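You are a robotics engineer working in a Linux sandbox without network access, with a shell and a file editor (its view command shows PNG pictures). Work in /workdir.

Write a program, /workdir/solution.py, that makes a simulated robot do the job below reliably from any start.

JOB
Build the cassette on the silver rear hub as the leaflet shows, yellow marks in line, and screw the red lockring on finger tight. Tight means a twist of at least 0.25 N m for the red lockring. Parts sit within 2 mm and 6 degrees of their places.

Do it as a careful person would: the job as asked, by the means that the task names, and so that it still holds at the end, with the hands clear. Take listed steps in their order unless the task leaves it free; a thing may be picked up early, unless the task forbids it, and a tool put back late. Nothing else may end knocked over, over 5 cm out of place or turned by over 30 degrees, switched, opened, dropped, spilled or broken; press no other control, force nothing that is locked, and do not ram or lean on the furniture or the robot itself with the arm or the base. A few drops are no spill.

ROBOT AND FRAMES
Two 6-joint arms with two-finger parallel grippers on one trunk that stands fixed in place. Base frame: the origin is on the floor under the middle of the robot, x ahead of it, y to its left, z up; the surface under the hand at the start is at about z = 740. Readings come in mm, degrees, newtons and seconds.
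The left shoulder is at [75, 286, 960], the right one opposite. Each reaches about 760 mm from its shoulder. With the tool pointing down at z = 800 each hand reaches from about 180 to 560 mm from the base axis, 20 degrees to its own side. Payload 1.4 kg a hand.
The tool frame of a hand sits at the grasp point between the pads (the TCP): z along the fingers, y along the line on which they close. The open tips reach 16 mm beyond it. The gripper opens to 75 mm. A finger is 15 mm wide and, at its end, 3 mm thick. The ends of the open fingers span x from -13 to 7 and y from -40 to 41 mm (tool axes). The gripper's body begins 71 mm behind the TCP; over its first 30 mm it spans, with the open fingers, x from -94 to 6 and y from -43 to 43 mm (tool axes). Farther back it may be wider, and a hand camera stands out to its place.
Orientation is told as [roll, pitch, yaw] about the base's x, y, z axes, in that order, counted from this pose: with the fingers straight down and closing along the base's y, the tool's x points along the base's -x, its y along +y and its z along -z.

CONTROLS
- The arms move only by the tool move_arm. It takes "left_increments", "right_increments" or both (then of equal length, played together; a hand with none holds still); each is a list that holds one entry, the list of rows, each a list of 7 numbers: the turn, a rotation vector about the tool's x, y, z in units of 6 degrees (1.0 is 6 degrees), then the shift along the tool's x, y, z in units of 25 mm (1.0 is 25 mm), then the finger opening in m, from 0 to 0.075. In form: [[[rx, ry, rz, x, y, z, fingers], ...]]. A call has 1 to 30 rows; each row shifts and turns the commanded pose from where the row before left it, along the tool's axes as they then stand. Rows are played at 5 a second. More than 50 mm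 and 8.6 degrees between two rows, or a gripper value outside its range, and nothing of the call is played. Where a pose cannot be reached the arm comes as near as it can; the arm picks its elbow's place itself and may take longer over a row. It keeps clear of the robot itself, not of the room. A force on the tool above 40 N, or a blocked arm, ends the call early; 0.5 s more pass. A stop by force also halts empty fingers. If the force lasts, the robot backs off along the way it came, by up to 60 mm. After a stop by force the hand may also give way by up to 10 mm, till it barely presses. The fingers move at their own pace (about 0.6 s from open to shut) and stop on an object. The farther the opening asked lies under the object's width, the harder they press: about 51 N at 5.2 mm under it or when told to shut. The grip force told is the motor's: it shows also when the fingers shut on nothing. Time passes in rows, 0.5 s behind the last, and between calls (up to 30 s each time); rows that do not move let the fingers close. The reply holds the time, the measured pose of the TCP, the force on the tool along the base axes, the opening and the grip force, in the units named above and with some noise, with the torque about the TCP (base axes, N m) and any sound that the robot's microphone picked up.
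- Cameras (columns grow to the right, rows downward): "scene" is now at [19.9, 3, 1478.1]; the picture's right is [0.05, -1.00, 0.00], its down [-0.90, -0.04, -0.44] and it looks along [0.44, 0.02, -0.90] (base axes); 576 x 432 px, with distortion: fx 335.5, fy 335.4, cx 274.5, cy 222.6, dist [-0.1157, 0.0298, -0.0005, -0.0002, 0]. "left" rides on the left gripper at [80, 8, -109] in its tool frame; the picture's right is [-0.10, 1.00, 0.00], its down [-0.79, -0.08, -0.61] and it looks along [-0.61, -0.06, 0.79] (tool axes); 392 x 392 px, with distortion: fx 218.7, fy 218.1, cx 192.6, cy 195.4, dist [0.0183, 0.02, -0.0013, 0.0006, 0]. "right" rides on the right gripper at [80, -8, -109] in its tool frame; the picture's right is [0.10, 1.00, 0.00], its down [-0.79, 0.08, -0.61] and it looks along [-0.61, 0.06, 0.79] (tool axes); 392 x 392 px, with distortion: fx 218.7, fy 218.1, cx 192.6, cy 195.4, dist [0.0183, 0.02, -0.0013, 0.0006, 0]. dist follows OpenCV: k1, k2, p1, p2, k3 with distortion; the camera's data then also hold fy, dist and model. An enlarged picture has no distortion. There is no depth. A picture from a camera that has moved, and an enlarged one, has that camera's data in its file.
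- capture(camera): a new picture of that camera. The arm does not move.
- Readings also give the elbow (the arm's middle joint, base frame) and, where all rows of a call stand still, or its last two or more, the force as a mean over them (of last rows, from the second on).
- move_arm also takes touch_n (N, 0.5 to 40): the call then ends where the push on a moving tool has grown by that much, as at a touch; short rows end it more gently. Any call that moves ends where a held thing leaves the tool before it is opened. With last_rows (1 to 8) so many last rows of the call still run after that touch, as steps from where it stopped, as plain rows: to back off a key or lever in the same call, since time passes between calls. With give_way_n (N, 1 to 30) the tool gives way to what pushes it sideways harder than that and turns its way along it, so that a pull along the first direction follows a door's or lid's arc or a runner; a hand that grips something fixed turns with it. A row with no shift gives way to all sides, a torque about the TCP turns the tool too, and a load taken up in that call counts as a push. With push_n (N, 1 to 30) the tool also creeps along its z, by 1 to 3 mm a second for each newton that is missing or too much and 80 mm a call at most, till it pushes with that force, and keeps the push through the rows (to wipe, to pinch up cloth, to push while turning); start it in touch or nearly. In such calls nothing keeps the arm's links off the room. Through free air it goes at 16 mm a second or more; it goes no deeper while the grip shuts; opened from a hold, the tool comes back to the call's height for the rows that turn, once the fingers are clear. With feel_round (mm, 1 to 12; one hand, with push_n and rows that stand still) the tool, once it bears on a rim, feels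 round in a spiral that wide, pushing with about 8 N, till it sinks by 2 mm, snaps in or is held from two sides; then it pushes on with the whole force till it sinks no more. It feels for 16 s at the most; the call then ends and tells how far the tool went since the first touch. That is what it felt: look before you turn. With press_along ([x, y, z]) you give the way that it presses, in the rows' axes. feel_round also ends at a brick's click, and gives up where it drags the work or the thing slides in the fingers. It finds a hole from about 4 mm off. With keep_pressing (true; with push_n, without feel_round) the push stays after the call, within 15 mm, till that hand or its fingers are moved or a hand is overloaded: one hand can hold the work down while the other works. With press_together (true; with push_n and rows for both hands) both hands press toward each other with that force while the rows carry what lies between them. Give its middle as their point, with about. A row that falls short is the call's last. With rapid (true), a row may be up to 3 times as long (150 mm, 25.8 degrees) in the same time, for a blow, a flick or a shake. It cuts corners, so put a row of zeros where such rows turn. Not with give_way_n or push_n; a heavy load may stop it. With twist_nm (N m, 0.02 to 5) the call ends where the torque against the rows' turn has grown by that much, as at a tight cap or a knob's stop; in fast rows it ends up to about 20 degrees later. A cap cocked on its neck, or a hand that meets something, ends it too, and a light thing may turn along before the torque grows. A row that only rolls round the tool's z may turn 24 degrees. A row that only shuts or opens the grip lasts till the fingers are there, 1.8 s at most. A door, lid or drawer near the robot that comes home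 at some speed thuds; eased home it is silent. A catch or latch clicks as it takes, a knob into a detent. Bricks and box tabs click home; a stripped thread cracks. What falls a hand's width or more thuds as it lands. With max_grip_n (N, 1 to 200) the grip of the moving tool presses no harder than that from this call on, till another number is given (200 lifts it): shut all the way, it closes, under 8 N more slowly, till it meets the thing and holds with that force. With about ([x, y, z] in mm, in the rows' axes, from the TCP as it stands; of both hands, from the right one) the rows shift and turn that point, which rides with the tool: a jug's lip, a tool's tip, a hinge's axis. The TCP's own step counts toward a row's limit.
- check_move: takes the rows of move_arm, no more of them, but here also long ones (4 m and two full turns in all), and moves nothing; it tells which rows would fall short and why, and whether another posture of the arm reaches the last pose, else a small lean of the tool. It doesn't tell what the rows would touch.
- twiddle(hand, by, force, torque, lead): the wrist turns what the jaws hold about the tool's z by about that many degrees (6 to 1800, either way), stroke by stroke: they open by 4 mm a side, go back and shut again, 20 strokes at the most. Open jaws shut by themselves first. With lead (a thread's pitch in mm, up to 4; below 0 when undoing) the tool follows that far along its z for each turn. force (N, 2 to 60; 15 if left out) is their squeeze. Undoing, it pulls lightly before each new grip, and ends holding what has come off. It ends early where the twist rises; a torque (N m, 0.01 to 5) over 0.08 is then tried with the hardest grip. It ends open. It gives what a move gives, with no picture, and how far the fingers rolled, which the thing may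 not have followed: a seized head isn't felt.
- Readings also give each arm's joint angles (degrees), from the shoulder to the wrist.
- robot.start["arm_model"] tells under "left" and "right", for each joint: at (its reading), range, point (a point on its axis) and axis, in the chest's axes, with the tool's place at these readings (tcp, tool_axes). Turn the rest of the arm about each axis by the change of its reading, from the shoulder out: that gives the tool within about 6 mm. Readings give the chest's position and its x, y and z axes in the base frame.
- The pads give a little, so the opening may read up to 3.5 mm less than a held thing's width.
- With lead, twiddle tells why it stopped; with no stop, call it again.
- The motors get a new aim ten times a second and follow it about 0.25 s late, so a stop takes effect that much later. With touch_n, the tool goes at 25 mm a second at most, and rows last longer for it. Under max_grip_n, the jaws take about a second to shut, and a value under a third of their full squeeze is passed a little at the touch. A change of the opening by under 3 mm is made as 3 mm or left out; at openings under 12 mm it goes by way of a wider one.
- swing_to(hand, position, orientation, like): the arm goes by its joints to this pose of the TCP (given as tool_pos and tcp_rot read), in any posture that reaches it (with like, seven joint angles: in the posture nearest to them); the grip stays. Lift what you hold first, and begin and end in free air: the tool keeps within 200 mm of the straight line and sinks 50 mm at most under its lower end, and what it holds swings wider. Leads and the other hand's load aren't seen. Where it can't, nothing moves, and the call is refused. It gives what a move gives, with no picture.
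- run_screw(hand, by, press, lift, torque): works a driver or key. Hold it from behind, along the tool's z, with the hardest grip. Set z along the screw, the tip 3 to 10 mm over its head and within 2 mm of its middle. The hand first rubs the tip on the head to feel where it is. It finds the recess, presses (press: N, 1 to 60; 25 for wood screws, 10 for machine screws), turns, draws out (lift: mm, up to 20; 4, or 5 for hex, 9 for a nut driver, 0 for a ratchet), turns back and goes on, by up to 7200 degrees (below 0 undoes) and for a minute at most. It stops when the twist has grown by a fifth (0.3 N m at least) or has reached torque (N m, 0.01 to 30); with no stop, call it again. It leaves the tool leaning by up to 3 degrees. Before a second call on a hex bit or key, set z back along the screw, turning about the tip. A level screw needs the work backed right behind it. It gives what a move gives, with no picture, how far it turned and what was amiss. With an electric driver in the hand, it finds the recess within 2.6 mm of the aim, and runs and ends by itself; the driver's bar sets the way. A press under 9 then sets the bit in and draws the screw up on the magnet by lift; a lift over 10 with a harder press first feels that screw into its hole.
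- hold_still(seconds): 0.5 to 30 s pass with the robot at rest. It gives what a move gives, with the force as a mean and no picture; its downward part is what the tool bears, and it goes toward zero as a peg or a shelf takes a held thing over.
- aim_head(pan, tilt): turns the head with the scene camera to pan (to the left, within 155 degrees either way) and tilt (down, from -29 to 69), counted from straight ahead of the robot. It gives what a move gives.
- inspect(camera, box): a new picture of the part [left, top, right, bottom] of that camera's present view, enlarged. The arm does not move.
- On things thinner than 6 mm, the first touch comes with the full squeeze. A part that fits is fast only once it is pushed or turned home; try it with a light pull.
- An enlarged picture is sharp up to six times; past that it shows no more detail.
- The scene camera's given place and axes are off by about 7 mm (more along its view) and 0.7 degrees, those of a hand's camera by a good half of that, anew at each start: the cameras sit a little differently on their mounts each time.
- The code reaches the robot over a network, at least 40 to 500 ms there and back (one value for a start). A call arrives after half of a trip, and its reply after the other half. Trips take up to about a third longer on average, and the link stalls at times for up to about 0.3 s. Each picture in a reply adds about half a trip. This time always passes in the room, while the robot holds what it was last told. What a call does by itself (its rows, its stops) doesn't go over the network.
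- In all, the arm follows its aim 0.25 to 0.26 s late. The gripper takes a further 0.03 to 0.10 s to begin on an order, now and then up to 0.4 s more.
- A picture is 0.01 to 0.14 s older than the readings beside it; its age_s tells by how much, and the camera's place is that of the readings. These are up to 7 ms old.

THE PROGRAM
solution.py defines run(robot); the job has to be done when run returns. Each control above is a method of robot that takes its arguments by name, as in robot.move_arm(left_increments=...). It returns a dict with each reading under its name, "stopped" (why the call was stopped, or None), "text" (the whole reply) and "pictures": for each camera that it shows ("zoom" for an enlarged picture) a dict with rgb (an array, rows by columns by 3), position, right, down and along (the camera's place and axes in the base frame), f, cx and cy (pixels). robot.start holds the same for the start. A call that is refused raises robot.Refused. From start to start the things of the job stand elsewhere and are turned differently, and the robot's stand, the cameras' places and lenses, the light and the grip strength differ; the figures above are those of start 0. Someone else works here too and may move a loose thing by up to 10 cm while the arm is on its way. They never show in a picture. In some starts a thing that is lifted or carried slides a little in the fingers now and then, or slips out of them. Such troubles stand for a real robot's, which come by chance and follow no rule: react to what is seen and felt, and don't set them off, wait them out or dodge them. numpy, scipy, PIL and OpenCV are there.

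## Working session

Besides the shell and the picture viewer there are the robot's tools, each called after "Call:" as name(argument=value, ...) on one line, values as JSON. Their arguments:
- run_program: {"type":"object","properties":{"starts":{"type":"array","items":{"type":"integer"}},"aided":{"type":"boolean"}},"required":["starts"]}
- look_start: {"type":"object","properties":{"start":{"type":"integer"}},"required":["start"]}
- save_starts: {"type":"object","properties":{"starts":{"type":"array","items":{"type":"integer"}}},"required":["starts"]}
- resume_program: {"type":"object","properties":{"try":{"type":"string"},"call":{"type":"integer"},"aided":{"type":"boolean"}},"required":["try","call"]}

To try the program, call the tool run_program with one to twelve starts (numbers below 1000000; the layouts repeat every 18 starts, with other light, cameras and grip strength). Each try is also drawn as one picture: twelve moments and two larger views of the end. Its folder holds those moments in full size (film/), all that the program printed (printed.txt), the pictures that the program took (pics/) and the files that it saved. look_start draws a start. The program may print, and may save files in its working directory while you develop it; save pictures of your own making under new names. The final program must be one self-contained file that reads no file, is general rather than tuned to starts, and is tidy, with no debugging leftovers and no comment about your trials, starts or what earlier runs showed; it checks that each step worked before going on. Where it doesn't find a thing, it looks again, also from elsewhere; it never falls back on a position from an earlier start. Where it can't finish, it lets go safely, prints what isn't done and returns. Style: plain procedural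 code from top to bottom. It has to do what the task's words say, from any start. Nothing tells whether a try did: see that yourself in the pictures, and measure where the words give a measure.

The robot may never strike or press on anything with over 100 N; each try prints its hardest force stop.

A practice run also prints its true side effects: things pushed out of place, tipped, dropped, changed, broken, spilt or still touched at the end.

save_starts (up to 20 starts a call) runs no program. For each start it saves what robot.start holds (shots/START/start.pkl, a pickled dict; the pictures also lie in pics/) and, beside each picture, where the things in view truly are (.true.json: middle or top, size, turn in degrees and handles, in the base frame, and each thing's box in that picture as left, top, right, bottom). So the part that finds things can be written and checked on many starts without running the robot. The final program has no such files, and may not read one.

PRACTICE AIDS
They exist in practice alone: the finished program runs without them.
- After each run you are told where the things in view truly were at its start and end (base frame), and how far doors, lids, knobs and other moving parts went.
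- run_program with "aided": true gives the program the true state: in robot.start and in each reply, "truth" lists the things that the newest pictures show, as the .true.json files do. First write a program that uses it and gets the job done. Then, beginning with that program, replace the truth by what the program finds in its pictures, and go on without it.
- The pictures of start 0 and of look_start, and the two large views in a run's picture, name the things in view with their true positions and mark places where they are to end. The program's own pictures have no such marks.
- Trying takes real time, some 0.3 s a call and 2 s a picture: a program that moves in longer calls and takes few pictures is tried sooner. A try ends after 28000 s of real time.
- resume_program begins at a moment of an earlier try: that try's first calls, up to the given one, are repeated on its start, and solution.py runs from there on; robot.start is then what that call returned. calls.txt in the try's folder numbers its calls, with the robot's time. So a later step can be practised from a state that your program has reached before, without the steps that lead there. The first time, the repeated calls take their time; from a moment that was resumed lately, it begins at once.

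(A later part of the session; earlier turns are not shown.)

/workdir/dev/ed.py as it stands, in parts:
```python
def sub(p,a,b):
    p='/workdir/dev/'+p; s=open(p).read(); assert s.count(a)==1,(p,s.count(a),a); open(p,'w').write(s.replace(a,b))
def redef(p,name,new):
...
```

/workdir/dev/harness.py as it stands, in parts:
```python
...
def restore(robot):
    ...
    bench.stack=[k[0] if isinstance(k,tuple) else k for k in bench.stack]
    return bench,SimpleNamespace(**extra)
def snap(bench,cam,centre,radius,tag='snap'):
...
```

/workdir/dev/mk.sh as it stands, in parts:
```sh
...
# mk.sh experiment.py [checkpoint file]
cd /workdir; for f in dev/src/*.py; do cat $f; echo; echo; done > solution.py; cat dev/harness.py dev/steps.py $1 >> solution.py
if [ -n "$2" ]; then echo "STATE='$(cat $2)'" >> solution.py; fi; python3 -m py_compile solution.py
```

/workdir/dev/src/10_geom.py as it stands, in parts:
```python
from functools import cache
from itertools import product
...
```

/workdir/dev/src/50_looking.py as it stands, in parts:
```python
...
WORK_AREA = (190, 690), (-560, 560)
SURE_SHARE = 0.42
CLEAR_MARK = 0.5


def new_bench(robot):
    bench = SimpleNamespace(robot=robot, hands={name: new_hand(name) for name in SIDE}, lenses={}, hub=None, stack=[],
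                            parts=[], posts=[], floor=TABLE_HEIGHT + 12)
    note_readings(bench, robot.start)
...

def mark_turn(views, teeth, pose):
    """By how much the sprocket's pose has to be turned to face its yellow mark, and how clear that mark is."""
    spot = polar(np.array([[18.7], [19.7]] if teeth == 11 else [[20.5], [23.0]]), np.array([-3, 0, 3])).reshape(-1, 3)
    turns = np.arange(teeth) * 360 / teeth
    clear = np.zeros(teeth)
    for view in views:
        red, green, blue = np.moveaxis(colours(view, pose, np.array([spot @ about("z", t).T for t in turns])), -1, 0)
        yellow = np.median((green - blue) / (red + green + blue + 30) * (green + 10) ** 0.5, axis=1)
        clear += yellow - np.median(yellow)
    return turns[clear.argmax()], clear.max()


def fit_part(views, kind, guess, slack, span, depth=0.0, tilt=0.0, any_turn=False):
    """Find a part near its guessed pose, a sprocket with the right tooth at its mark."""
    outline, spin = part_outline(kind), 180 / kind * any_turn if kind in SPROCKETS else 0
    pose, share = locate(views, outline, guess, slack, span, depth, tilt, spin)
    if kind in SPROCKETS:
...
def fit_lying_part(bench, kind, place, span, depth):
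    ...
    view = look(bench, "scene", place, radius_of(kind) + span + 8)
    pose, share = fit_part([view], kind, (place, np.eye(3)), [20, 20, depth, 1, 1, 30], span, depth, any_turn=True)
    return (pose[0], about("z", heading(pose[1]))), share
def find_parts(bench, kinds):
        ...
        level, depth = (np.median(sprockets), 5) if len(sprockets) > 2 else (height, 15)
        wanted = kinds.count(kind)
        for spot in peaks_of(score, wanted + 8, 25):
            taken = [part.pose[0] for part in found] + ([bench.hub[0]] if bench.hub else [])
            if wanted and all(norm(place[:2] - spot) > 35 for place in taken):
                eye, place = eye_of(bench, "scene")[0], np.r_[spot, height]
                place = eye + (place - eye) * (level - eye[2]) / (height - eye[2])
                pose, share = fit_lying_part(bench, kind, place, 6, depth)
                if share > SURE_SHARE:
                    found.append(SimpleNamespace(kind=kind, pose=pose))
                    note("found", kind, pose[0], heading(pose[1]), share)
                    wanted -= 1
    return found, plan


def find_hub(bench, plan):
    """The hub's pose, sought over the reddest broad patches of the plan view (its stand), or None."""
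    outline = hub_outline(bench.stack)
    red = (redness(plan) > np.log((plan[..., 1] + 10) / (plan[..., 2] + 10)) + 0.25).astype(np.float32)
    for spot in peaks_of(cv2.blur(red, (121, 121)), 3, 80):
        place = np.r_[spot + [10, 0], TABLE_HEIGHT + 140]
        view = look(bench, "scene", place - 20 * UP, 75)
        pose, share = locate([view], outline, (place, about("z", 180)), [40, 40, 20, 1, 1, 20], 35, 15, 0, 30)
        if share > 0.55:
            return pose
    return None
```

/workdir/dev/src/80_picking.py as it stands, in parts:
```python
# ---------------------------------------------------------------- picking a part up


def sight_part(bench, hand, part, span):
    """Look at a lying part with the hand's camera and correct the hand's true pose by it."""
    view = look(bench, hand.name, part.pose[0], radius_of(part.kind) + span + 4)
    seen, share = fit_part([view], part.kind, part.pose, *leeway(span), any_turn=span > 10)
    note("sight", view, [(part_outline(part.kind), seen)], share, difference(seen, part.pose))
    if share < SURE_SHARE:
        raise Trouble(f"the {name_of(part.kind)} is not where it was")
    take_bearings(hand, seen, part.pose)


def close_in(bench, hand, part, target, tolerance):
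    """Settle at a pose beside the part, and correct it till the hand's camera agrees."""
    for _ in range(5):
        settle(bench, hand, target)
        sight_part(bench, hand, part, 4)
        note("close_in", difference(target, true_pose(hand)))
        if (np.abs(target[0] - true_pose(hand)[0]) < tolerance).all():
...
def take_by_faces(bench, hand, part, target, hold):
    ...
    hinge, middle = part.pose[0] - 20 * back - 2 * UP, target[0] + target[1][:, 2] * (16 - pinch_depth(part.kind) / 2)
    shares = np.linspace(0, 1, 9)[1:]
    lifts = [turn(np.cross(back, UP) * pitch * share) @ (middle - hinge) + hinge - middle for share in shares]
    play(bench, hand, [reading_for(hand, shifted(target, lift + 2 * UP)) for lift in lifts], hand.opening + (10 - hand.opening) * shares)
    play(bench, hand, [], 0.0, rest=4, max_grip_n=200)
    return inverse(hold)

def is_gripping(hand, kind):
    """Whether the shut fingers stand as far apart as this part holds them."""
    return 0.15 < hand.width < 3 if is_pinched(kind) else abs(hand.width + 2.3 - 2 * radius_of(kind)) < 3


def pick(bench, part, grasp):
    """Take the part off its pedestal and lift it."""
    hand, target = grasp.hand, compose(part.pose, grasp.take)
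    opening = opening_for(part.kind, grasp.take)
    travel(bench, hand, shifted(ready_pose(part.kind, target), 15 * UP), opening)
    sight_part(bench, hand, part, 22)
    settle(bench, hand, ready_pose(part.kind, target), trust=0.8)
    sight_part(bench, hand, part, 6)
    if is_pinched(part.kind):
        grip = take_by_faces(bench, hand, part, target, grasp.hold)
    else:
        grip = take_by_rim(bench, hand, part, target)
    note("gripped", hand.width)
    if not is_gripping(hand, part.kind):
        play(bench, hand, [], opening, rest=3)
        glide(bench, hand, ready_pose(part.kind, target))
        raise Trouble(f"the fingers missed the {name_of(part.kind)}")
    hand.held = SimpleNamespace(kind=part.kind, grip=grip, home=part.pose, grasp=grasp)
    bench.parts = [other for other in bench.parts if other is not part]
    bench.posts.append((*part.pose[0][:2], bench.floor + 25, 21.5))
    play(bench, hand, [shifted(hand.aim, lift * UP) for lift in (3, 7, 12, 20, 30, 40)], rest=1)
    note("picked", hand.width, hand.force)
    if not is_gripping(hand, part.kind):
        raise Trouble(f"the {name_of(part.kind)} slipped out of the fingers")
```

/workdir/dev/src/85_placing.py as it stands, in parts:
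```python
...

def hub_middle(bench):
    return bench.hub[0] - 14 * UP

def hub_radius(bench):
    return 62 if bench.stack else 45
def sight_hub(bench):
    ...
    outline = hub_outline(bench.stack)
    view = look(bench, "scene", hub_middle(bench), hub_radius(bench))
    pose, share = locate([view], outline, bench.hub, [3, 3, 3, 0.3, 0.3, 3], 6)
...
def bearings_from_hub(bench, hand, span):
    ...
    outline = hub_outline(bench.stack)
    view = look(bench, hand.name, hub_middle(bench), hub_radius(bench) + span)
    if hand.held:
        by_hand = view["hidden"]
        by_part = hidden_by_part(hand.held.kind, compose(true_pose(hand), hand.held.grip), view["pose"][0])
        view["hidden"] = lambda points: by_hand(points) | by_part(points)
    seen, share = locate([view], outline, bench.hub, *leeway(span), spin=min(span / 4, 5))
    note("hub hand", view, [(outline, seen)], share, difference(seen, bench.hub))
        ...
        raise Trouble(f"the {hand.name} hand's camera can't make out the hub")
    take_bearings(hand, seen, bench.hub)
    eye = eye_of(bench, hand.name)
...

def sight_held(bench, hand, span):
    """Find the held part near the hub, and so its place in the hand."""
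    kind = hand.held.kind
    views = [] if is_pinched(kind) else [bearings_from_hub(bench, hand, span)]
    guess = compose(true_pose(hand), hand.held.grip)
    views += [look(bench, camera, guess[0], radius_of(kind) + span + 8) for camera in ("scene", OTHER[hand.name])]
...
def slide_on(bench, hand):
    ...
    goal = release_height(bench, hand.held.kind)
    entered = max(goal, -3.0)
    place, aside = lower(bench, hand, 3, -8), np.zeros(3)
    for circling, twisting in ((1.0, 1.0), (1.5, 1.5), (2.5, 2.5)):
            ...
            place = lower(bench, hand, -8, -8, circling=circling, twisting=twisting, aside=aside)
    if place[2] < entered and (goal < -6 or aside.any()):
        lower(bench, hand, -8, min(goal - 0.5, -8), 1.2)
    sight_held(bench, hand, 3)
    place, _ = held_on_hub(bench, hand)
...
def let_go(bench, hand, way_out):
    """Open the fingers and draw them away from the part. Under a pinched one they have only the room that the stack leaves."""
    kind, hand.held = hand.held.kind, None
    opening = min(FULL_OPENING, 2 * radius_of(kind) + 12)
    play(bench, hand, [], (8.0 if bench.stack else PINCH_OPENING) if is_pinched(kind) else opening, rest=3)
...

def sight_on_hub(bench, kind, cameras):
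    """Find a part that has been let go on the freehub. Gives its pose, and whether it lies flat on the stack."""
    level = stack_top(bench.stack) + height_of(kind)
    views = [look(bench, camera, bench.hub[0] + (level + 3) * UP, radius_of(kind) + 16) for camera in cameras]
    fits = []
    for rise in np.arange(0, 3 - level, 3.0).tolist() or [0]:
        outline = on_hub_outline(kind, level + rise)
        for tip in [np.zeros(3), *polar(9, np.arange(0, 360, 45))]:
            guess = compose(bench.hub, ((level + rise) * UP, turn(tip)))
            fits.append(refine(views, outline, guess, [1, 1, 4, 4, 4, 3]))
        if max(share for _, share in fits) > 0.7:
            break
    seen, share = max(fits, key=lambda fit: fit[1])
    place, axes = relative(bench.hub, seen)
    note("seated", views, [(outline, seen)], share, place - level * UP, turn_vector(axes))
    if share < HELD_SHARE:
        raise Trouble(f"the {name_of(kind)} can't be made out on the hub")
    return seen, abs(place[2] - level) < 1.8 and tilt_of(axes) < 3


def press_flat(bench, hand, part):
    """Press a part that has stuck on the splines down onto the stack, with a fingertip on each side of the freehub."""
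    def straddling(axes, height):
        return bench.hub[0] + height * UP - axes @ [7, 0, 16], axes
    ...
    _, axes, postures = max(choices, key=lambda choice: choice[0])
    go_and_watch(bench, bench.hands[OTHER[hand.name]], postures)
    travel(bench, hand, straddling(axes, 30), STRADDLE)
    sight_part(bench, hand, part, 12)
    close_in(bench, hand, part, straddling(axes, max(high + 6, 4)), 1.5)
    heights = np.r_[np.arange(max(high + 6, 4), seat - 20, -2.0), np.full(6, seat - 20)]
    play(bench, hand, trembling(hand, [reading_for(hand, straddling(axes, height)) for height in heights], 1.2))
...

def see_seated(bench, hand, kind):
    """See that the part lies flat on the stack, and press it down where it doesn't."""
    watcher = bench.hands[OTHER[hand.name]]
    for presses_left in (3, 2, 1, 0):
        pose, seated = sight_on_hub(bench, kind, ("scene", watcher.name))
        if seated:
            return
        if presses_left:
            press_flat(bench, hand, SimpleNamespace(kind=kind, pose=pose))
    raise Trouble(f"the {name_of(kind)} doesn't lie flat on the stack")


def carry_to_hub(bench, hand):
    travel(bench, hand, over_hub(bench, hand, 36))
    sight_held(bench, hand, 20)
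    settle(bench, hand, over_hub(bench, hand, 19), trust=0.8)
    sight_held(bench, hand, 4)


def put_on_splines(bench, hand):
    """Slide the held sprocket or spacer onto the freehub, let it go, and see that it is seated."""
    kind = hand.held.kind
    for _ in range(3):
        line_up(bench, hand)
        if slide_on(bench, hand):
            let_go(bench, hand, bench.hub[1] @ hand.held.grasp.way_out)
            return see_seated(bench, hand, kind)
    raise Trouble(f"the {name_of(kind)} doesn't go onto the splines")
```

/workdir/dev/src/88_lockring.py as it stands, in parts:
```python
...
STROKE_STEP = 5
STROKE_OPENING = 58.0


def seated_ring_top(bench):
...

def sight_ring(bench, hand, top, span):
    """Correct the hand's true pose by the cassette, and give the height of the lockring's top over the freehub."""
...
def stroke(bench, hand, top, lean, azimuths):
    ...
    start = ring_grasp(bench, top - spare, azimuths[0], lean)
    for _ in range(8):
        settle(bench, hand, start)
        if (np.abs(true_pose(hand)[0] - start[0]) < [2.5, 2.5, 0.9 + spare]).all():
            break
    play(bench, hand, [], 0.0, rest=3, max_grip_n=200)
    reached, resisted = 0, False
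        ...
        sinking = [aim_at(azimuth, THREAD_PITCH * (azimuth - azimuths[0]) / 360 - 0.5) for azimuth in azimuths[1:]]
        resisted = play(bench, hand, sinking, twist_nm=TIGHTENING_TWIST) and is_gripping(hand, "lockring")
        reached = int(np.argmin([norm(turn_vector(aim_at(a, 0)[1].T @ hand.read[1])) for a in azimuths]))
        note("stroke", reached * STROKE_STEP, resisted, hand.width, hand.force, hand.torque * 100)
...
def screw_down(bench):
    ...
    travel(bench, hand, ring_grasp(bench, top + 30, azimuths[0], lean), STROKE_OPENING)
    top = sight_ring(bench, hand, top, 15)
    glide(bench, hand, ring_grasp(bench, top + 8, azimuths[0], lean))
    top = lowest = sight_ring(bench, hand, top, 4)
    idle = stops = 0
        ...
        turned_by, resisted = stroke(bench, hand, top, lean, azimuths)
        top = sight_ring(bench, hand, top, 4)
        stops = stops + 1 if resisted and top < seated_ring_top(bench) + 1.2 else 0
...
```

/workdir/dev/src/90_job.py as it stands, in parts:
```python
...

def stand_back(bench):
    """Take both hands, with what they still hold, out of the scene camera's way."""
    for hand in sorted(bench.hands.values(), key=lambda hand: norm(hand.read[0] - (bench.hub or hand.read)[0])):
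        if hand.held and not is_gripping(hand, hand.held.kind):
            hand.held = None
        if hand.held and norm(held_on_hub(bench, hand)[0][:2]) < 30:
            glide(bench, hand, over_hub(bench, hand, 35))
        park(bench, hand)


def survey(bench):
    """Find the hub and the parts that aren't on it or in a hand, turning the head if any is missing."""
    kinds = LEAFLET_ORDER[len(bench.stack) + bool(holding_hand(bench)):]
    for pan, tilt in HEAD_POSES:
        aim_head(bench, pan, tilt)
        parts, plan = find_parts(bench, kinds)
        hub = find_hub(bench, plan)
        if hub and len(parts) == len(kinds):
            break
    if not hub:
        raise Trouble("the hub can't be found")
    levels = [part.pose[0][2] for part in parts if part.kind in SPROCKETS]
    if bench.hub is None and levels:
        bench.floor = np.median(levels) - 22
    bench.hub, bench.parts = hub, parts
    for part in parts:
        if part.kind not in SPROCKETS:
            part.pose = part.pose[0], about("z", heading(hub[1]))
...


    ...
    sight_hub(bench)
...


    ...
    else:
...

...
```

```bash
cd /workdir; cp -r dev/src dev/src_v2; cat > /tmp/p1.py <<'E'
import sys; sys.path.insert(0,'/workdir/dev')
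from ed import sub,redef
L='src/50_looking.py'
sub(L,"parts=[], posts=[], floor","loose=None, parts=[], posts=[], floor")
redef(L,'take_bearings','''
def take_bearings(hand, seen, known, span):
    """A thing of known pose was seen at another through this hand's camera: correct the hand's true pose."""
    away = difference(seen, known)
    if norm(away[:3]) > 2 * span + 6 or norm(away[3:]) > span / 3 + 5:
        raise Trouble(f"the {hand.name} hand's camera and the scene camera disagree")
    learn_true_pose(hand, compose(known, relative(seen, true_pose(hand))))
''')
redef(L,'mark_turn','''
def mark_turn(views, teeth, pose):
    """The turn that faces the sprocket's pose to its mark, a triangle that is yellower and brighter than the
    metal on both sides of it, and how much yellower it is there than where the pose faces now."""
    radii = (18.7, 19.6) if teeth == 11 else (20.5, 22.3, 24.0)
    patches = np.array([[(x, y + side * (x / 2 - 6), 0) for x in radii for y in (-0.6, 0, 0.6)] for side in (0, 1, -1)])
    turns = np.arange(teeth) * 360 / teeth
    yellow = bright = 0
    for view in views:
        red, green, blue = np.moveaxis(colours(view, pose, np.array([patches @ about("z", t).T for t in turns])), -1, 0)
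        bright += np.median(np.sqrt(green + 10), axis=2)
        yellow += np.median(np.sqrt(green + 10) * (green - blue) / (red + green + blue + 30), axis=2)
    score = yellow + 0.2 * bright
    best = (score[:, 0] - score[:, 1:].max(1)).argmax()
    return turns[best], yellow[best, 0] - yellow[0, 0]
''')
redef(L,'fit_part','''
def fit_part(views, kind, guess, slack, span, depth=0.0, tilt=0.0, clear_mark=None):
    """Find a part near its guessed pose. With clear_mark a sprocket may be turned any way,
    and its pose goes over to another tooth if the mark is at least that clear there."""
    outline, any_turn = part_outline(kind), kind in SPROCKETS and clear_mark is not None
    pose, share = locate(views, outline, guess, slack, span, depth, tilt, 180 / kind if any_turn else 0)
    if any_turn:
        angle, clear = mark_turn(views, kind, pose)
        note("mark", wrap(angle), clear)
        if angle and clear > clear_mark:
            pose, share = refine(views, outline, (pose[0], pose[1] @ about("z", angle)), slack, (2.5, 1.5, 1.5))
    return pose, share
''')
sub(L,"span, depth, any_turn=True)","span, depth, clear_mark=-np.inf)")
sub(L,"SURE_SHARE = 0.42\n","SURE_SHARE = 0.42\nGOOD_SHARE = 0.68\n")
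sub(L,'''        wanted = kinds.count(kind)
        for spot in peaks_of(score, wanted + 8, 25):
            taken = [part.pose[0] for part in found] + ([bench.hub[0]] if bench.hub else [])
            if wanted and all(norm(place[:2] - spot) > 35 for place in taken):
                eye, place = eye_of(bench, "scene")[0], np.r_[spot, height]
                place = eye + (place - eye) * (level - eye[2]) / (height - eye[2])
                pose, share = fit_lying_part(bench, kind, place, 6, depth)
                if share > SURE_SHARE:
                    found.append(SimpleNamespace(kind=kind, pose=pose))
                    note("found", kind, pose[0], heading(pose[1]), share)
                    wanted -= 1
''','''        wanted, fits = kinds.count(kind), []
        for spot in peaks_of(score, wanted + 8, 25):
            good = [pose for pose, share in fits if share > GOOD_SHARE]
            taken = good + [part.pose for part in found] + [bench.hub] * bool(bench.hub)
            if len(good) < wanted and all(norm(place[:2] - spot) > 35 for place, _ in taken):
                eye, place = eye_of(bench, "scene")[0], np.r_[spot, height]
                place = eye + (place - eye) * (level - eye[2]) / (height - eye[2])
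                fits.append(fit_lying_part(bench, kind, place, 6, depth))
        for pose, share in sorted(fits, key=lambda fit: -fit[1])[:wanted]:
            note("found", kind, pose[0], heading(pose[1]), share)
            if share > SURE_SHARE:
                found.append(SimpleNamespace(kind=kind, pose=pose))
''')
redef(L,'find_hub','''
def find_hub(bench, plan):
    """The hub's pose, sought over the reddest broad patches of the plan view (its stand), or None."""
    outline = hub_outline(bench.stack)
    height, depth = (bench.hub[0][2], 1) if bench.hub else (TABLE_HEIGHT + 140, 20)
    red = (redness(plan) > np.log((plan[..., 1] + 10) / (plan[..., 2] + 10)) + 0.25).astype(np.float32)
    for spot in peaks_of(cv2.blur(red, (121, 121)), 3, 80):
        place = np.r_[spot + [10, 0], height]
        view = look(bench, "scene", place - 20 * UP, 75)
        pose, share = locate([view], outline, (place, about("z", 180)), [40, 40, depth, 1, 1, 20], 35, 0.75 * depth, 0, 30)
        if share > 0.55:
            return pose
    return None
''')
P='src/80_picking.py'
redef(P,'sight_part','''
def sight_part(bench, hand, part, span):
    """Look at a lying part with the hand's camera and correct the hand's true pose by it.
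    A turn that is too large to be the hand's error is the part's own."""
    view = look(bench, hand.name, part.pose[0], radius_of(part.kind) + span + 4)
    seen, share = fit_part([view], part.kind, part.pose, *leeway(span))
    if span > 10 or share < GOOD_SHARE:
        seen, share = fit_part([view], part.kind, part.pose, *leeway(span), CLEAR_MARK)
    note("sight", view, [(part_outline(part.kind), seen)], share, difference(seen, part.pose))
    if share < SURE_SHARE:
        raise Trouble(f"the {name_of(part.kind)} is not where it was")
    spin = heading(relative(part.pose, seen)[1])
    if abs(spin) > 1 + span / 4:
        part.pose = part.pose[0], part.pose[1] @ about("z", spin)
    take_bearings(hand, seen, part.pose, span)
''')
sub(P,'''    shares = np.linspace(0, 1, 9)[1:]
    lifts = [turn(np.cross(back, UP) * pitch * share) @ (middle - hinge) + hinge - middle for share in shares]
    play(bench, hand, [reading_for(hand, shifted(target, lift + 2 * UP)) for lift in lifts], hand.opening + (10 - hand.opening) * shares)
    play(bench, hand, [], 0.0, rest=4, max_grip_n=200)
''','''    angles = np.linspace(0, pitch, int(pitch / 4) + 1)[1:]
    lifts = [turn(np.cross(back, UP) * angle) @ (middle - hinge) + hinge - middle for angle in angles]
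    aims = [reading_for(hand, shifted(target, lift + 2 * UP)) for lift in lifts]
    play(bench, hand, aims, np.interp(angles, [0, 15, 19], [hand.opening, 10, 0]), rest=4, max_grip_n=200)
''')
redef(P,'pick','''
def pick(bench, part, grasp):
    """Take the part off its pedestal and lift it."""
    hand, target, opening = grasp.hand, compose(part.pose, grasp.take), grasp.hand.opening
    settle(bench, hand, ready_pose(part.kind, target), trust=0.8)
    sight_part(bench, hand, part, 6)
    if is_pinched(part.kind):
        grip = take_by_faces(bench, hand, part, target, grasp.hold)
    else:
        grip = take_by_rim(bench, hand, part, target)
    note("gripped", hand.width)
    if not is_gripping(hand, part.kind):
        play(bench, hand, [], opening, rest=3)
        glide(bench, hand, ready_pose(part.kind, target))
        raise Trouble(f"the fingers missed the {name_of(part.kind)}")
    hand.held = SimpleNamespace(kind=part.kind, grip=grip, home=part.pose, grasp=grasp)
    bench.parts = [other for other in bench.parts if other is not part]
    bench.posts.append((*part.pose[0][:2], bench.floor + 25, 21.5))
    play(bench, hand, [shifted(hand.aim, lift * UP) for lift in (3, 7, 12, 20, 30, 40)], rest=1)
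    note("picked", hand.width, hand.force)
    if not is_gripping(hand, part.kind):
        raise Trouble(f"the {name_of(part.kind)} slipped out of the fingers")
''')
Q='src/85_placing.py'
redef(Q,'hub_middle','''
def look_at_hub(bench, camera, span):
    """A view of the hub, in which the part that is being put on hides what lies behind it."""
    view = look(bench, camera, bench.hub[0] - 14 * UP, (62 if bench.stack else 45) + span)
    parts = [(hand.held.kind, compose(true_pose(hand), hand.held.grip)) for hand in bench.hands.values() if hand.held]
    parts += [(bench.loose.kind, bench.loose.pose)] if bench.loose else []
    tests = [view["hidden"]] + [hidden_by_part(kind, pose, view["pose"][0]) for kind, pose in parts]
    return {**view, "hidden": lambda points: np.any([test(points) for test in tests], axis=0)}
''')
redef(Q,'hub_radius','')
sub(Q,'view = look(bench, "scene", hub_middle(bench), hub_radius(bench))','view = look_at_hub(bench, "scene", 0)')
sub(Q,'''    view = look(bench, hand.name, hub_middle(bench), hub_radius(bench) + span)
    if hand.held:
        by_hand = view["hidden"]
        by_part = hidden_by_part(hand.held.kind, compose(true_pose(hand), hand.held.grip), view["pose"][0])
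        view["hidden"] = lambda points: by_hand(points) | by_part(points)
''','''    view = look_at_hub(bench, hand.name, span)
''')
sub(Q,"take_bearings(hand, seen, bench.hub)","take_bearings(hand, seen, bench.hub, span)")
sub(Q,"*leeway(span), any_turn=span > 10)","*leeway(span), CLEAR_MARK if span > 10 else None)")
sub(Q,'''def sight_held(''','''def watch_hub(bench, hand, postures):
    """Bring this hand's camera to bear on the hub, out of the way of the other arm's postures."""
    go_and_watch(bench, hand, postures)
    sight_hub(bench)
    bearings_from_hub(bench, hand, 20 if hand.sightings else 50)
    bearings_from_hub(bench, hand, 4)


def sight_held(''')
J='src/90_job.py'
redef(J,'watch_hub','')
sub(Q,'''    entered = max(goal, -3.0)
''','''    entered = max(goal, -2.4)
''')
sub(Q,'''    if place[2] < entered and (goal < -6 or aside.any()):
        lower(bench, hand, -8, min(goal - 0.5, -8), 1.2)
''','''    if place[2] < entered and goal < -6:
        lower(bench, hand, -8, min(goal - 0.5, -8), 1.2)
    elif aside.any():
        glide(bench, hand, over_hub(bench, hand, -8))
''')
E
python3 /tmp/p1.py; python3 dev/stat.py 033 | grep -o 'seated [0-9.]*' | sort | head -5; dev/log.sh 033_start25 'found|TRUTH|hub scene|settled|mark' | grep -A40 -m1 -E 'seated.* -?[0-9.]+\] \[-?[6-9]\.|seated.*\[-?[0-9.]+ -?[6-9]\.[0-9] -?[0-9.]+\]$' | cut -c1-120 | head -40
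```

```text
seated 0.46
seated 0.6
seated 0.62
seated 0.7
seated 0.7
[330 573s] seated #188 0.81 [0.6 0.1 4.1] [-8.6 2.5 -0.2]
[333 582s] sight #189 0.59 [0.6 0.5 -0.1 -7.9 2.2 0.1]
[335 587s] sight #190 0.73 [-0.1 -3.3 -3.8 -0.7 0.4 -0.]
[335 587s] close_in [0.9 -3.7 -5.1 -0.8 0.8 -0.]
[337 590s] sight #191 0.52 [0.5 -0.3 0.6 -6.4 -18.9 131.2]
[337 590s] close_in [-7.3 9.6 0.2 -5.9 -18.9 131.3]
[338 597s] TROUBLE the left arm was short of its aim
[339 597s] CHECKPOINT 6_1 339
[429 636s] survey 8 [483.7 -56.1 892.6] -179.74 759.39
Looking again, because the left arm was short of its aim.
Not finished: the 19-tooth sprocket can't be found.
```

```bash
cd /workdir; cat > /tmp/p2.py <<'E'
import sys; sys.path.insert(0,'/workdir/dev')
from ed import sub,redef
P='src/80_picking.py'; Q='src/85_placing.py'; J='src/90_job.py'; K='src/88_lockring.py'
redef(P,'take_by_rim','''
def reach_round_rim(bench, hand, part, target):
    snug = hand.opening - 2 * radius_of(part.kind) < 8
    beside = shifted(target, 18 * backward_of(target) * snug)
    close_in(bench, hand, part, shifted(beside, 12 * UP), 3.0)
    if snug:
        close_in(bench, hand, part, beside, 1.0)
    close_in(bench, hand, part, target, [1.5, 1.5, 0.6])
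''')
redef(P,'take_by_faces','''
def reach_under_rim(bench, hand, part, target):
    close_in(bench, hand, part, shifted(target, (pinch_depth(part.kind) + 6) * backward_of(target) + 3 * UP), 2.0)
    close_in(bench, hand, part, shifted(target, 1.0 * UP), 1.5)


def pinching(part, target, opening):
    """The hand's poses and openings that tip a sprocket up to the fingers' pitch and shut on it before it slides."""
    back, pitch = backward_of(target), np.degrees(np.arcsin(-target[1][2, 2]))
    lever = target[0] + target[1][:, 2] * (16 - pinch_depth(part.kind) / 2) - (part.pose[0] - 20 * back - 2 * UP)
    angles = np.linspace(0, pitch, int(pitch / 4) + 1)[1:]
    poses = [shifted(target, turn(np.cross(back, UP) * angle) @ lever - lever + 2 * UP) for angle in angles]
    return poses, np.interp(angles, [0, 15, 19], [opening, 10, 0])
''')
redef(P,'pick','''
def pick(bench, part, grasp):
    """Take the part off its pedestal and lift it."""
    hand, target, opening = grasp.hand, compose(part.pose, grasp.take), grasp.hand.opening
    ready = ready_pose(part.kind, target)
    settle(bench, hand, ready, trust=0.8)
    sight_part(bench, hand, part, 6)
    if is_pinched(part.kind):
        reach_under_rim(bench, hand, part, target)
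        poses, openings = pinching(part, target, opening)
        play(bench, hand, [reading_for(hand, pose) for pose in poses], openings, rest=4, max_grip_n=200)
        grip = inverse(grasp.hold)
        way_back = [*zip(poses, openings), (target, opening)][-2::-1] + [(shifted(target, 30 * backward_of(target)), opening)]
    else:
        reach_round_rim(bench, hand, part, target)
        place, axes = relative(true_pose(hand), part.pose)
        play(bench, hand, [], 0.0, rest=5, max_grip_n=200)
        grip = place * [1, 0, 1], axes
        way_back = [(target, 0.0)] + [(target, opening)] * 3
    note("gripped", hand.width)
    if not is_gripping(hand, part.kind):
        play(bench, hand, [], opening, rest=3)
        glide(bench, hand, ready)
        raise Trouble(f"the fingers missed the {name_of(part.kind)}")
    hand.held = SimpleNamespace(kind=part.kind, grip=grip, first_grip=grip, grasp=grasp, way_back=way_back + [(ready, opening)])
    bench.parts = [other for other in bench.parts if other is not part]
    bench.posts.append((*part.pose[0][:2], bench.floor + 25, 21.5))
    play(bench, hand, [shifted(hand.aim, lift * UP) for lift in (3, 7, 12, 20, 30, 40)], rest=1)
    note("picked", hand.width, hand.force)
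    if not is_gripping(hand, part.kind):
        raise Trouble(f"the {name_of(part.kind)} slipped out of the fingers")


def put_back(bench, hand):
    """Set the held part down on its pedestal, by the way it was taken."""
    poses, openings = zip(*hand.held.way_back)
    slid = poses[0][1] @ (hand.held.first_grip[0] - hand.held.grip[0])
    poses = [shifted(pose, slid) for pose in poses]
    travel(bench, hand, shifted(poses[0], 40 * UP))
    for height in (10, 5):
        settle(bench, hand, shifted(poses[0], height * UP))
    hand.held = None
    play(bench, hand, [reading_for(hand, pose) for pose in poses[:-1]], openings[:-1], rest=1)
    glide(bench, hand, poses[-1])
''')
sub(P,'''        way_back = [*zip(poses, openings), (target, opening)][-2::-1] + [(shifted(target, 30 * backward_of(target)), opening)]
''','''        way_back = [*zip(poses, openings)][::-1] + [(shifted(target, back * backward_of(target)), opening) for back in (0, 12, 25)]
''')
sub(Q,'''    kind, hand.held = hand.held.kind, None
''','''    kind, hand.held = hand.held.kind, None
''')
redef(Q,'sight_on_hub','''
def sight_on_hub(bench, kind, cameras):
    """Find a part that has been let go on the freehub. Tells whether it lies flat on the stack."""
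    level = stack_top(bench.stack) + height_of(kind)
    views = [look(bench, camera, bench.hub[0] + (level + 3) * UP, radius_of(kind) + 16) for camera in cameras]
    fits = []
    for rise in np.arange(0, 3 - level, 3.0).tolist() or [0]:
        outline = on_hub_outline(kind, level + rise)
        for tip in [np.zeros(3), *polar(9, np.arange(0, 360, 45))]:
            guess = compose(bench.hub, ((level + rise) * UP, turn(tip)))
            fits.append(refine(views, outline, guess, [1, 1, 4, 4, 4, 3]))
        if max(share for _, share in fits) > 0.7:
            break
    seen, share = max(fits, key=lambda fit: fit[1])
    place, axes = relative(bench.hub, seen)
    note("seated", views, [(outline, seen)], share, place - level * UP, turn_vector(axes))
    if share < HELD_SHARE:
        raise Trouble(f"the {name_of(kind)} can't be made out on the hub")
    bench.loose = SimpleNamespace(kind=kind, pose=seen)
    return abs(place[2] - level) < 1.8 and tilt_of(axes) < 3
''')
sub(Q,'''def press_flat(bench, hand, part):
    """Press a part that has stuck on the splines down onto the stack, with a fingertip on each side of the freehub."""
''','''def press_flat(bench, hand, part):
    """Press a part that has stuck on the splines down onto the stack, with a fingertip on each side of the freehub."""
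''')
sub(Q,'''    go_and_watch(bench, bench.hands[OTHER[hand.name]], postures)
    travel(bench, hand, straddling(axes, 30), STRADDLE)
    sight_part(bench, hand, part, 12)
    close_in(bench, hand, part, straddling(axes, max(high + 6, 4)), 1.5)
''','''    watch_hub(bench, bench.hands[OTHER[hand.name]], postures)
    travel(bench, hand, straddling(axes, 30), STRADDLE)
    bearings_from_hub(bench, hand, 12)
    settle_by_hub(bench, hand, straddling(axes, max(high + 6, 4)), 1.5)
''')
sub(Q,'''def sight_held(''','''def settle_by_hub(bench, hand, target, tolerance):
    """Settle at a pose beside the hub, and correct it till the hand's camera agrees."""
    for _ in range(8):
        settle(bench, hand, target)
        bearings_from_hub(bench, hand, 4)
        if (np.abs(target[0] - true_pose(hand)[0]) < tolerance).all():
            return


def sight_held(''')
redef(Q,'see_seated','''
def see_seated(bench, hand, kind):
    """See that the part lies flat on the stack, and press it down where it doesn't."""
    for presses_left in (3, 2, 1, 0):
        if sight_on_hub(bench, kind, ("scene", OTHER[hand.name])):
            return
        if presses_left:
            press_flat(bench, hand, bench.loose)
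    raise Trouble(f"the {name_of(kind)} doesn't lie flat on the stack")
''')
redef(Q,'carry_to_hub','''
def carry_to_hub(bench, hand):
    travel(bench, hand, over_hub(bench, hand, 36))
    sight_held(bench, hand, 20)
    heights = (19, release_height(bench, hand.held.kind))
    if min(room_of(posture_for(hand, over_hub(bench, hand, height))) for height in heights) < -2:
        raise Trouble(f"the {name_of(hand.held.kind)} sits too far askew in the fingers")
    settle(bench, hand, over_hub(bench, hand, 19), trust=0.8)
    sight_held(bench, hand, 4)
''')
redef(Q,'put_on_splines','''
def put_on_splines(bench, hand):
    """Slide the held sprocket or spacer onto the freehub and let it go."""
    for _ in range(3):
        line_up(bench, hand)
        if slide_on(bench, hand):
            return let_go(bench, hand, bench.hub[1] @ hand.held.grasp.way_out)
    raise Trouble(f"the {name_of(hand.held.kind)} doesn't go onto the splines")
''')
sub(Q,'''    kind, hand.held = hand.held.kind, None
''','''    kind = hand.held.kind
    bench.loose, hand.held = SimpleNamespace(kind=kind, pose=compose(true_pose(hand), hand.held.grip)), None
''')
# lockring
redef(K,'sight_ring','''
def sight_ring(bench, hand, span):
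    """Correct the hand's true pose by the cassette, and give the height of the lockring's top over the freehub."""
    view, outline = bearings_from_hub(bench, hand, span), part_outline("lockring")
    guesses = [compose(bench.hub, ((seated_ring_top(bench) + rise) * UP, np.eye(3))) for rise in range(0, 9, 2)]
    seen, share = max((refine([view], outline, guess, [0.5, 0.5, 3, 0.5, 0.5, 0.5]) for guess in guesses), key=lambda fit: fit[1])
    note("ring", view, [(outline, seen)], share, relative(bench.hub, seen)[0])
    if share < SURE_SHARE:
        raise Trouble("the lockring can't be made out on the hub")
    return relative(bench.hub, seen)[0][2]
''')
sub(K,'''    for _ in range(8):
        settle(bench, hand, start)
        if (np.abs(true_pose(hand)[0] - start[0]) < [2.5, 2.5, 0.9 + spare]).all():
            break
''','''    settle_by_hub(bench, hand, start, [2.0, 2.0, 0.9 + spare])
''')
sub(K,'''        resisted = play(bench, hand, sinking, twist_nm=TIGHTENING_TWIST) and is_gripping(hand, "lockring")
''','''        with suppress(Trouble):
            resisted = play(bench, hand, sinking, twist_nm=TIGHTENING_TWIST) and is_gripping(hand, "lockring")
''')
sub('src/10_geom.py','from functools','from contextlib import suppress\nfrom functools')
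sub(K,"top = sight_ring(bench, hand, top, 15)","top = sight_ring(bench, hand, 15)")
sub(K,"top = lowest = sight_ring(bench, hand, top, 4)","top = lowest = sight_ring(bench, hand, 4)")
sub(K,"        top = sight_ring(bench, hand, top, 4)","        top = sight_ring(bench, hand, 4)")
E
python3 /tmp/p2.py; grep -n "seated_ring_top" dev/src/*
```

```text
dev/src/88_lockring.py:10:def seated_ring_top(bench):
dev/src/88_lockring.py:42:            joints = posture_for(hand, ring_grasp(bench, seated_ring_top(bench) + 5, azimuth, lean))
dev/src/88_lockring.py:57:    guesses = [compose(bench.hub, ((seated_ring_top(bench) + rise) * UP, np.eye(3))) for rise in range(0, 9, 2)]
dev/src/88_lockring.py:67:    spare = np.clip(top - seated_ring_top(bench), 0, 3) / 2
dev/src/88_lockring.py:102:        stops = stops + 1 if resisted and top < seated_ring_top(bench) + 1.2 else 0
```

```bash
cd /workdir; cat runs/033*/log.txt runs/027*/log.txt | grep found | awk '{print $4,$NF}' | sort -k2 -n | head -20 | tr '\n' ';'; echo; dev/log.sh 033_start23 | grep -E 'found spacer' | head -8
```

```text
the found;the found;spacer 0.42;spacer 0.42;spacer 0.42;spacer 0.43;spacer 0.43;spacer 0.43;spacer 0.43;spacer 0.44;spacer 0.45;spacer 0.45;spacer 0.45;spacer 0.45;spacer 0.45;spacer 0.46;spacer 0.61;spacer 0.62;spacer 0.65;spacer 0.66;
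[28 20s] found spacer [357.9 -283.6 773.9] -0.27 0.80
[30 20s] found spacer [272.8 -283.5 774.5] -0.02 0.77
[31 20s] found spacer [358.5 -208.7 773.6] 1.64 0.76
[32 20s] found spacer [359.2 -133.7 772.9] 1.23 0.72
[33 20s] found spacer [274.3 -209.4 771.8] 0.24 0.70
[38 20s] found spacer [632.8 -64.1 773.4] 0.01 0.45
[209 360s] found spacer [358. -283.7 773.7] -0.29 0.81
[211 360s] found spacer [272.8 -283.4 774.6] 0.01 0.78
```

```bash
cd /workdir; cat runs/033*/log.txt runs/027*/log.txt | grep '\] found' | awk '{print $4,$NF}' | sort -k2 -n | awk '$2>0.5' | head -30 | tr '\n' ';'; echo; cat runs/033*/log.txt runs/027*/log.txt | grep '\] found' | grep -v spacer | awk '{print $4,$NF}' | sort -k2 -n | head -8 | tr '\n' ';'; for r in runs/033* runs/027*; do echo -n "${r: -3} "; grep -m14 '\] found spacer' $r/log.txt | head -6 | awk '{printf "%s ",$NF}'; echo; done
```

```text
spacer 0.61;spacer 0.62;spacer 0.65;spacer 0.66;spacer 0.66;spacer 0.66;21 0.67;spacer 0.67;spacer 0.68;spacer 0.68;spacer 0.68;spacer 0.69;spacer 0.69;spacer 0.69;21 0.70;21 0.70;spacer 0.70;spacer 0.70;spacer 0.70;spacer 0.71;spacer 0.71;spacer 0.71;spacer 0.71;spacer 0.72;spacer 0.72;spacer 0.72;spacer 0.72;spacer 0.72;spacer 0.73;spacer 0.73;
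21 0.67;21 0.70;21 0.70;17 0.82;13 0.83;13 0.83;13 0.83;13 0.83;t18 0.81 0.76 0.66 0.75 0.72 0.45 
t20 0.81 0.70 0.71 0.72 0.73 0.76 
t21 0.81 0.61 0.66 0.82 0.75 0.45 
t22 0.78 0.85 0.74 0.80 0.80 0.84 
t23 0.80 0.77 0.76 0.72 0.70 0.45 
t25 0.90 0.85 0.82 0.83 0.86 0.73 
t26 0.87 0.78 0.81 0.81 0.73 0.62 
t27 0.84 0.76 0.84 0.82 0.79 0.84 
t31 0.69 0.71 0.71 0.74 0.45 0.73 
t33 0.86 0.84 0.82 0.84 0.80 0.82 
rt0 0.85 0.80 0.73 0.85 0.68 0.86 
t12 0.89 0.84 0.81 0.83 0.81 0.65 
t13 0.81 0.73 0.83 0.81 0.86 0.83 
rt6 0.91 0.85 0.91 0.84 0.78 0.82 
```

```bash
cd /workdir; cat > /tmp/p3.py <<'E'
import sys,re; sys.path.insert(0,'/workdir/dev')
from ed import sub,redef
P='src/80_picking.py'; Q='src/85_placing.py'; J='src/90_job.py'; K='src/88_lockring.py'; L='src/50_looking.py'
redef(K,'seated_ring_top','')
s=open('/workdir/dev/'+K).read().replace('seated_ring_top(bench)','SEATED_RING_TOP').replace('STROKE_OPENING = 58.0\n','STROKE_OPENING = 58.0\nSEATED_RING_TOP = stack_top(LEAFLET_ORDER[:-1]) + rim_height_of("lockring")\n'); open('/workdir/dev/'+K,'w').write(s)
sub(L,'''            if share > SURE_SHARE:
                found.append''','''            if share > FOUND_SHARE:
                found.append''')
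sub(L,"        if share > 0.55:","        if share > FOUND_SHARE:")
sub(L,"GOOD_SHARE = 0.68\n","FOUND_SHARE = 0.53\nGOOD_SHARE = 0.68\n")
sub(L,"loose=None, parts=[]","grasp=None, loose=None, parts=[]")
redef(J,'stand_back','''
def stand_back(bench):
    """Take both hands, with what they still hold, out of the scene camera's way."""
    for hand in sorted(bench.hands.values(), key=lambda hand: norm(hand.read[0] - (bench.hub or hand.read)[0])):
        if hand.held and not is_gripping(hand, hand.held.kind):
            let_go(bench, hand, 10 * UP)
        if hand.held and norm(held_on_hub(bench, hand)[0][:2]) < 30:
            lower(bench, hand, min(held_on_hub(bench, hand)[0][2], 10), 15, 2.0)
            glide(bench, hand, over_hub(bench, hand, 35))
        park(bench, hand)
''')
redef(J,'survey','''
def survey(bench):
    """Find the hub and the parts that aren't on it or in a hand, turning the head if any is missing."""
    kinds = LEAFLET_ORDER[len(bench.stack) + bool(holding_hand(bench)):]
    for pan, tilt in HEAD_POSES:
        aim_head(bench, pan, tilt)
        parts, plan = find_parts(bench, kinds)
        hub = find_hub(bench, plan)
        if hub and len(parts) + bool(bench.loose) >= len(kinds):
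            break
    if not hub:
        raise Trouble("the hub can't be found")
    if len(parts) == len(kinds):
        bench.loose = None
    levels = [part.pose[0][2] for part in parts if part.kind in SPROCKETS]
    if bench.hub is None and levels:
        bench.floor = np.median(levels) - 22
    bench.hub, bench.parts = hub, parts
    for part in parts:
        if part.kind not in SPROCKETS:
            part.pose = part.pose[0], about("z", heading(hub[1]))
    note("survey", len(parts), hub[0], heading(hub[1]), bench.floor)


def fetch(bench, kind):
    """Pick up the nearest part of this kind, planning anew if the hand's camera sees it turned otherwise."""
    parts = [part for part in bench.parts if part.kind == kind]
    if not parts:
        raise Trouble(f"the {name_of(kind)} can't be found")
    part = min(parts, key=lambda part: norm(part.pose[0] - bench.hub[0]))
    for _ in range(3):
        bench.grasp, planned = plan_grasp(bench, part), part.pose
        hand, take = bench.grasp.hand, bench.grasp.take
        note("PART", kind, hand.name, bench.grasp.info, tilt_of(bench.grasp.tip))
        watch_hub(bench, bench.hands[OTHER[hand.name]], bench.grasp.postures)
        travel(bench, hand, shifted(ready_pose(kind, compose(part.pose, take)), 15 * UP), opening_for(kind, take))
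        sight_part(bench, hand, part, 22)
        if part.pose is planned:
            break
    pick(bench, part, bench.grasp)
''')
redef(J,'put_on','''
def put_on(bench, kind):
    """Take up the step for this part where it stands: fetch it, put it on the hub and see it seated."""
    if holding_hand(bench) or bench.loose:
        watch_hub(bench, bench.hands[OTHER[bench.grasp.hand.name]], bench.grasp.postures[:4])
    else:
        fetch(bench, kind)
    hand = bench.grasp.hand
    if hand.held:
        carry_to_hub(bench, hand)
        (start_thread if kind == "lockring" else put_on_splines)(bench, hand)
    if kind != "lockring":
        see_seated(bench, hand, kind)
    bench.stack.append(kind)
    bench.loose = None
''')
sub(J,'''                stand_back(bench)
                survey(bench)
''','''                stand_back(bench)
                if failures > 1 and holding_hand(bench):
                    put_back(bench, holding_hand(bench))
                    stand_back(bench)
                survey(bench)
''')
sub(J,"        except Trouble as trouble:\n            failures","        except (Trouble, bench.robot.Refused) as trouble:\n            failures")
redef(J,'run','''
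def run(robot):
    bench = new_bench(robot)
    try:
        stand_back(bench)
        for hand in bench.hands.values():
            calibrate_camera(bench, hand)
        work_through(bench)
        print("The cassette is built and the lockring is tight.")
    except (Trouble, robot.Refused) as trouble:
        undone = [f"putting on the {name_of(kind)}" for kind in LEAFLET_ORDER[len(bench.stack):]]
        print(f"Stopped, because {trouble}. Not done: {', '.join(undone + ['tightening the lockring'])}.")
    with suppress(Trouble, robot.Refused):
        stand_back(bench)
        if holding_hand(bench):
            put_back(bench, holding_hand(bench))
            stand_back(bench)
''')
E
python3 /tmp/p3.py; echo 'TRIES=3' > dev/full.py; dev/mk.sh dev/full.py; cat > dev/lint.py <<'E'
import ast,builtins,sys
t=ast.parse(open(sys.argv[1]).read())
top=set(dir(builtins))
for n in t.body:
    for m in ([n] if isinstance(n,(ast.FunctionDef,ast.ClassDef)) else ast.walk(n)):
        if isinstance(m,(ast.FunctionDef,ast.ClassDef)): top.add(m.name)
        elif isinstance(m,ast.alias): top.add((m.asname or m.name).split('.')[0])
        elif isinstance(m,ast.Name) and isinstance(m.ctx,ast.Store): top.add(m.id)
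used={m.id for m in ast.walk(t) if isinstance(m,ast.Name) and isinstance(m.ctx,ast.Load)}
for f in t.body:
    if isinstance(f,ast.FunctionDef):
        loc={m.id for m in ast.walk(f) if isinstance(m,ast.Name) and isinstance(m.ctx,ast.Store)}|{m.arg for m in ast.walk(f) if isinstance(m,ast.arg)}|{m.name for m in ast.walk(f) if isinstance(m,(ast.FunctionDef,ast.ExceptHandler))}
        ld={m.id for m in ast.walk(f) if isinstance(m,ast.Name) and isinstance(m.ctx,ast.Load)}
        if ld-loc-top: print('UNDEFINED',f.name,ld-loc-top)
        if loc-ld-{f.name,'_'}: print('unused local',f.name,loc-ld-{f.name,'_'})
print('unused',sorted(top-set(dir(builtins))-used))
E
python3 dev/lint.py solution.py; grep -n "Refused" -r runs/001*/printed.txt dev/e*.py | head -3
```

```text
unused local finger_outline {'eye'}
unused local note {'w'}
UNDEFINED restore {'STATE'}
unused ['restore', 'run', 'snap', 'time', 'turned']grep: runs/001*/printed.txt: No such file or directory
```

```bash
cd /workdir; cat > /tmp/p4.py <<'E'
import sys,re; sys.path.insert(0,'/workdir/dev')
from ed import sub,redef
J='src/90_job.py'; P='src/80_picking.py'
sub(J,"if hand.held and not is_gripping(hand, hand.held.kind):","if hand.held and hand.width < EMPTY_WIDTH:")
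sub(P,"return 0.15 < hand.width < 3 if","return EMPTY_WIDTH < hand.width < 3 if")
sub(P,"picking a part up\n\n","picking a part up\n\nEMPTY_WIDTH = 0.25\n\n")
sub('harness.py',"    return bench,SimpleNamespace(**extra)","    for k in ('loose','grasp'): bench.__dict__.setdefault(k,None)\n    return bench,SimpleNamespace(**extra)")
E
python3 /tmp/p4.py; cat runs/033*/log.txt | grep -E 'gripped|picked' | awk '$4<5{print $4}' | sort -n | uniq -c | tr '\n' ';'; dev/mk.sh dev/full.py
```

```text
      1 0.00;      2 0.50;      2 0.60;      2 0.70;      4 0.80;     19 1.00;      8 1.10;     20 1.20;      7 1.30;     10 1.40;      2 1.50;
```

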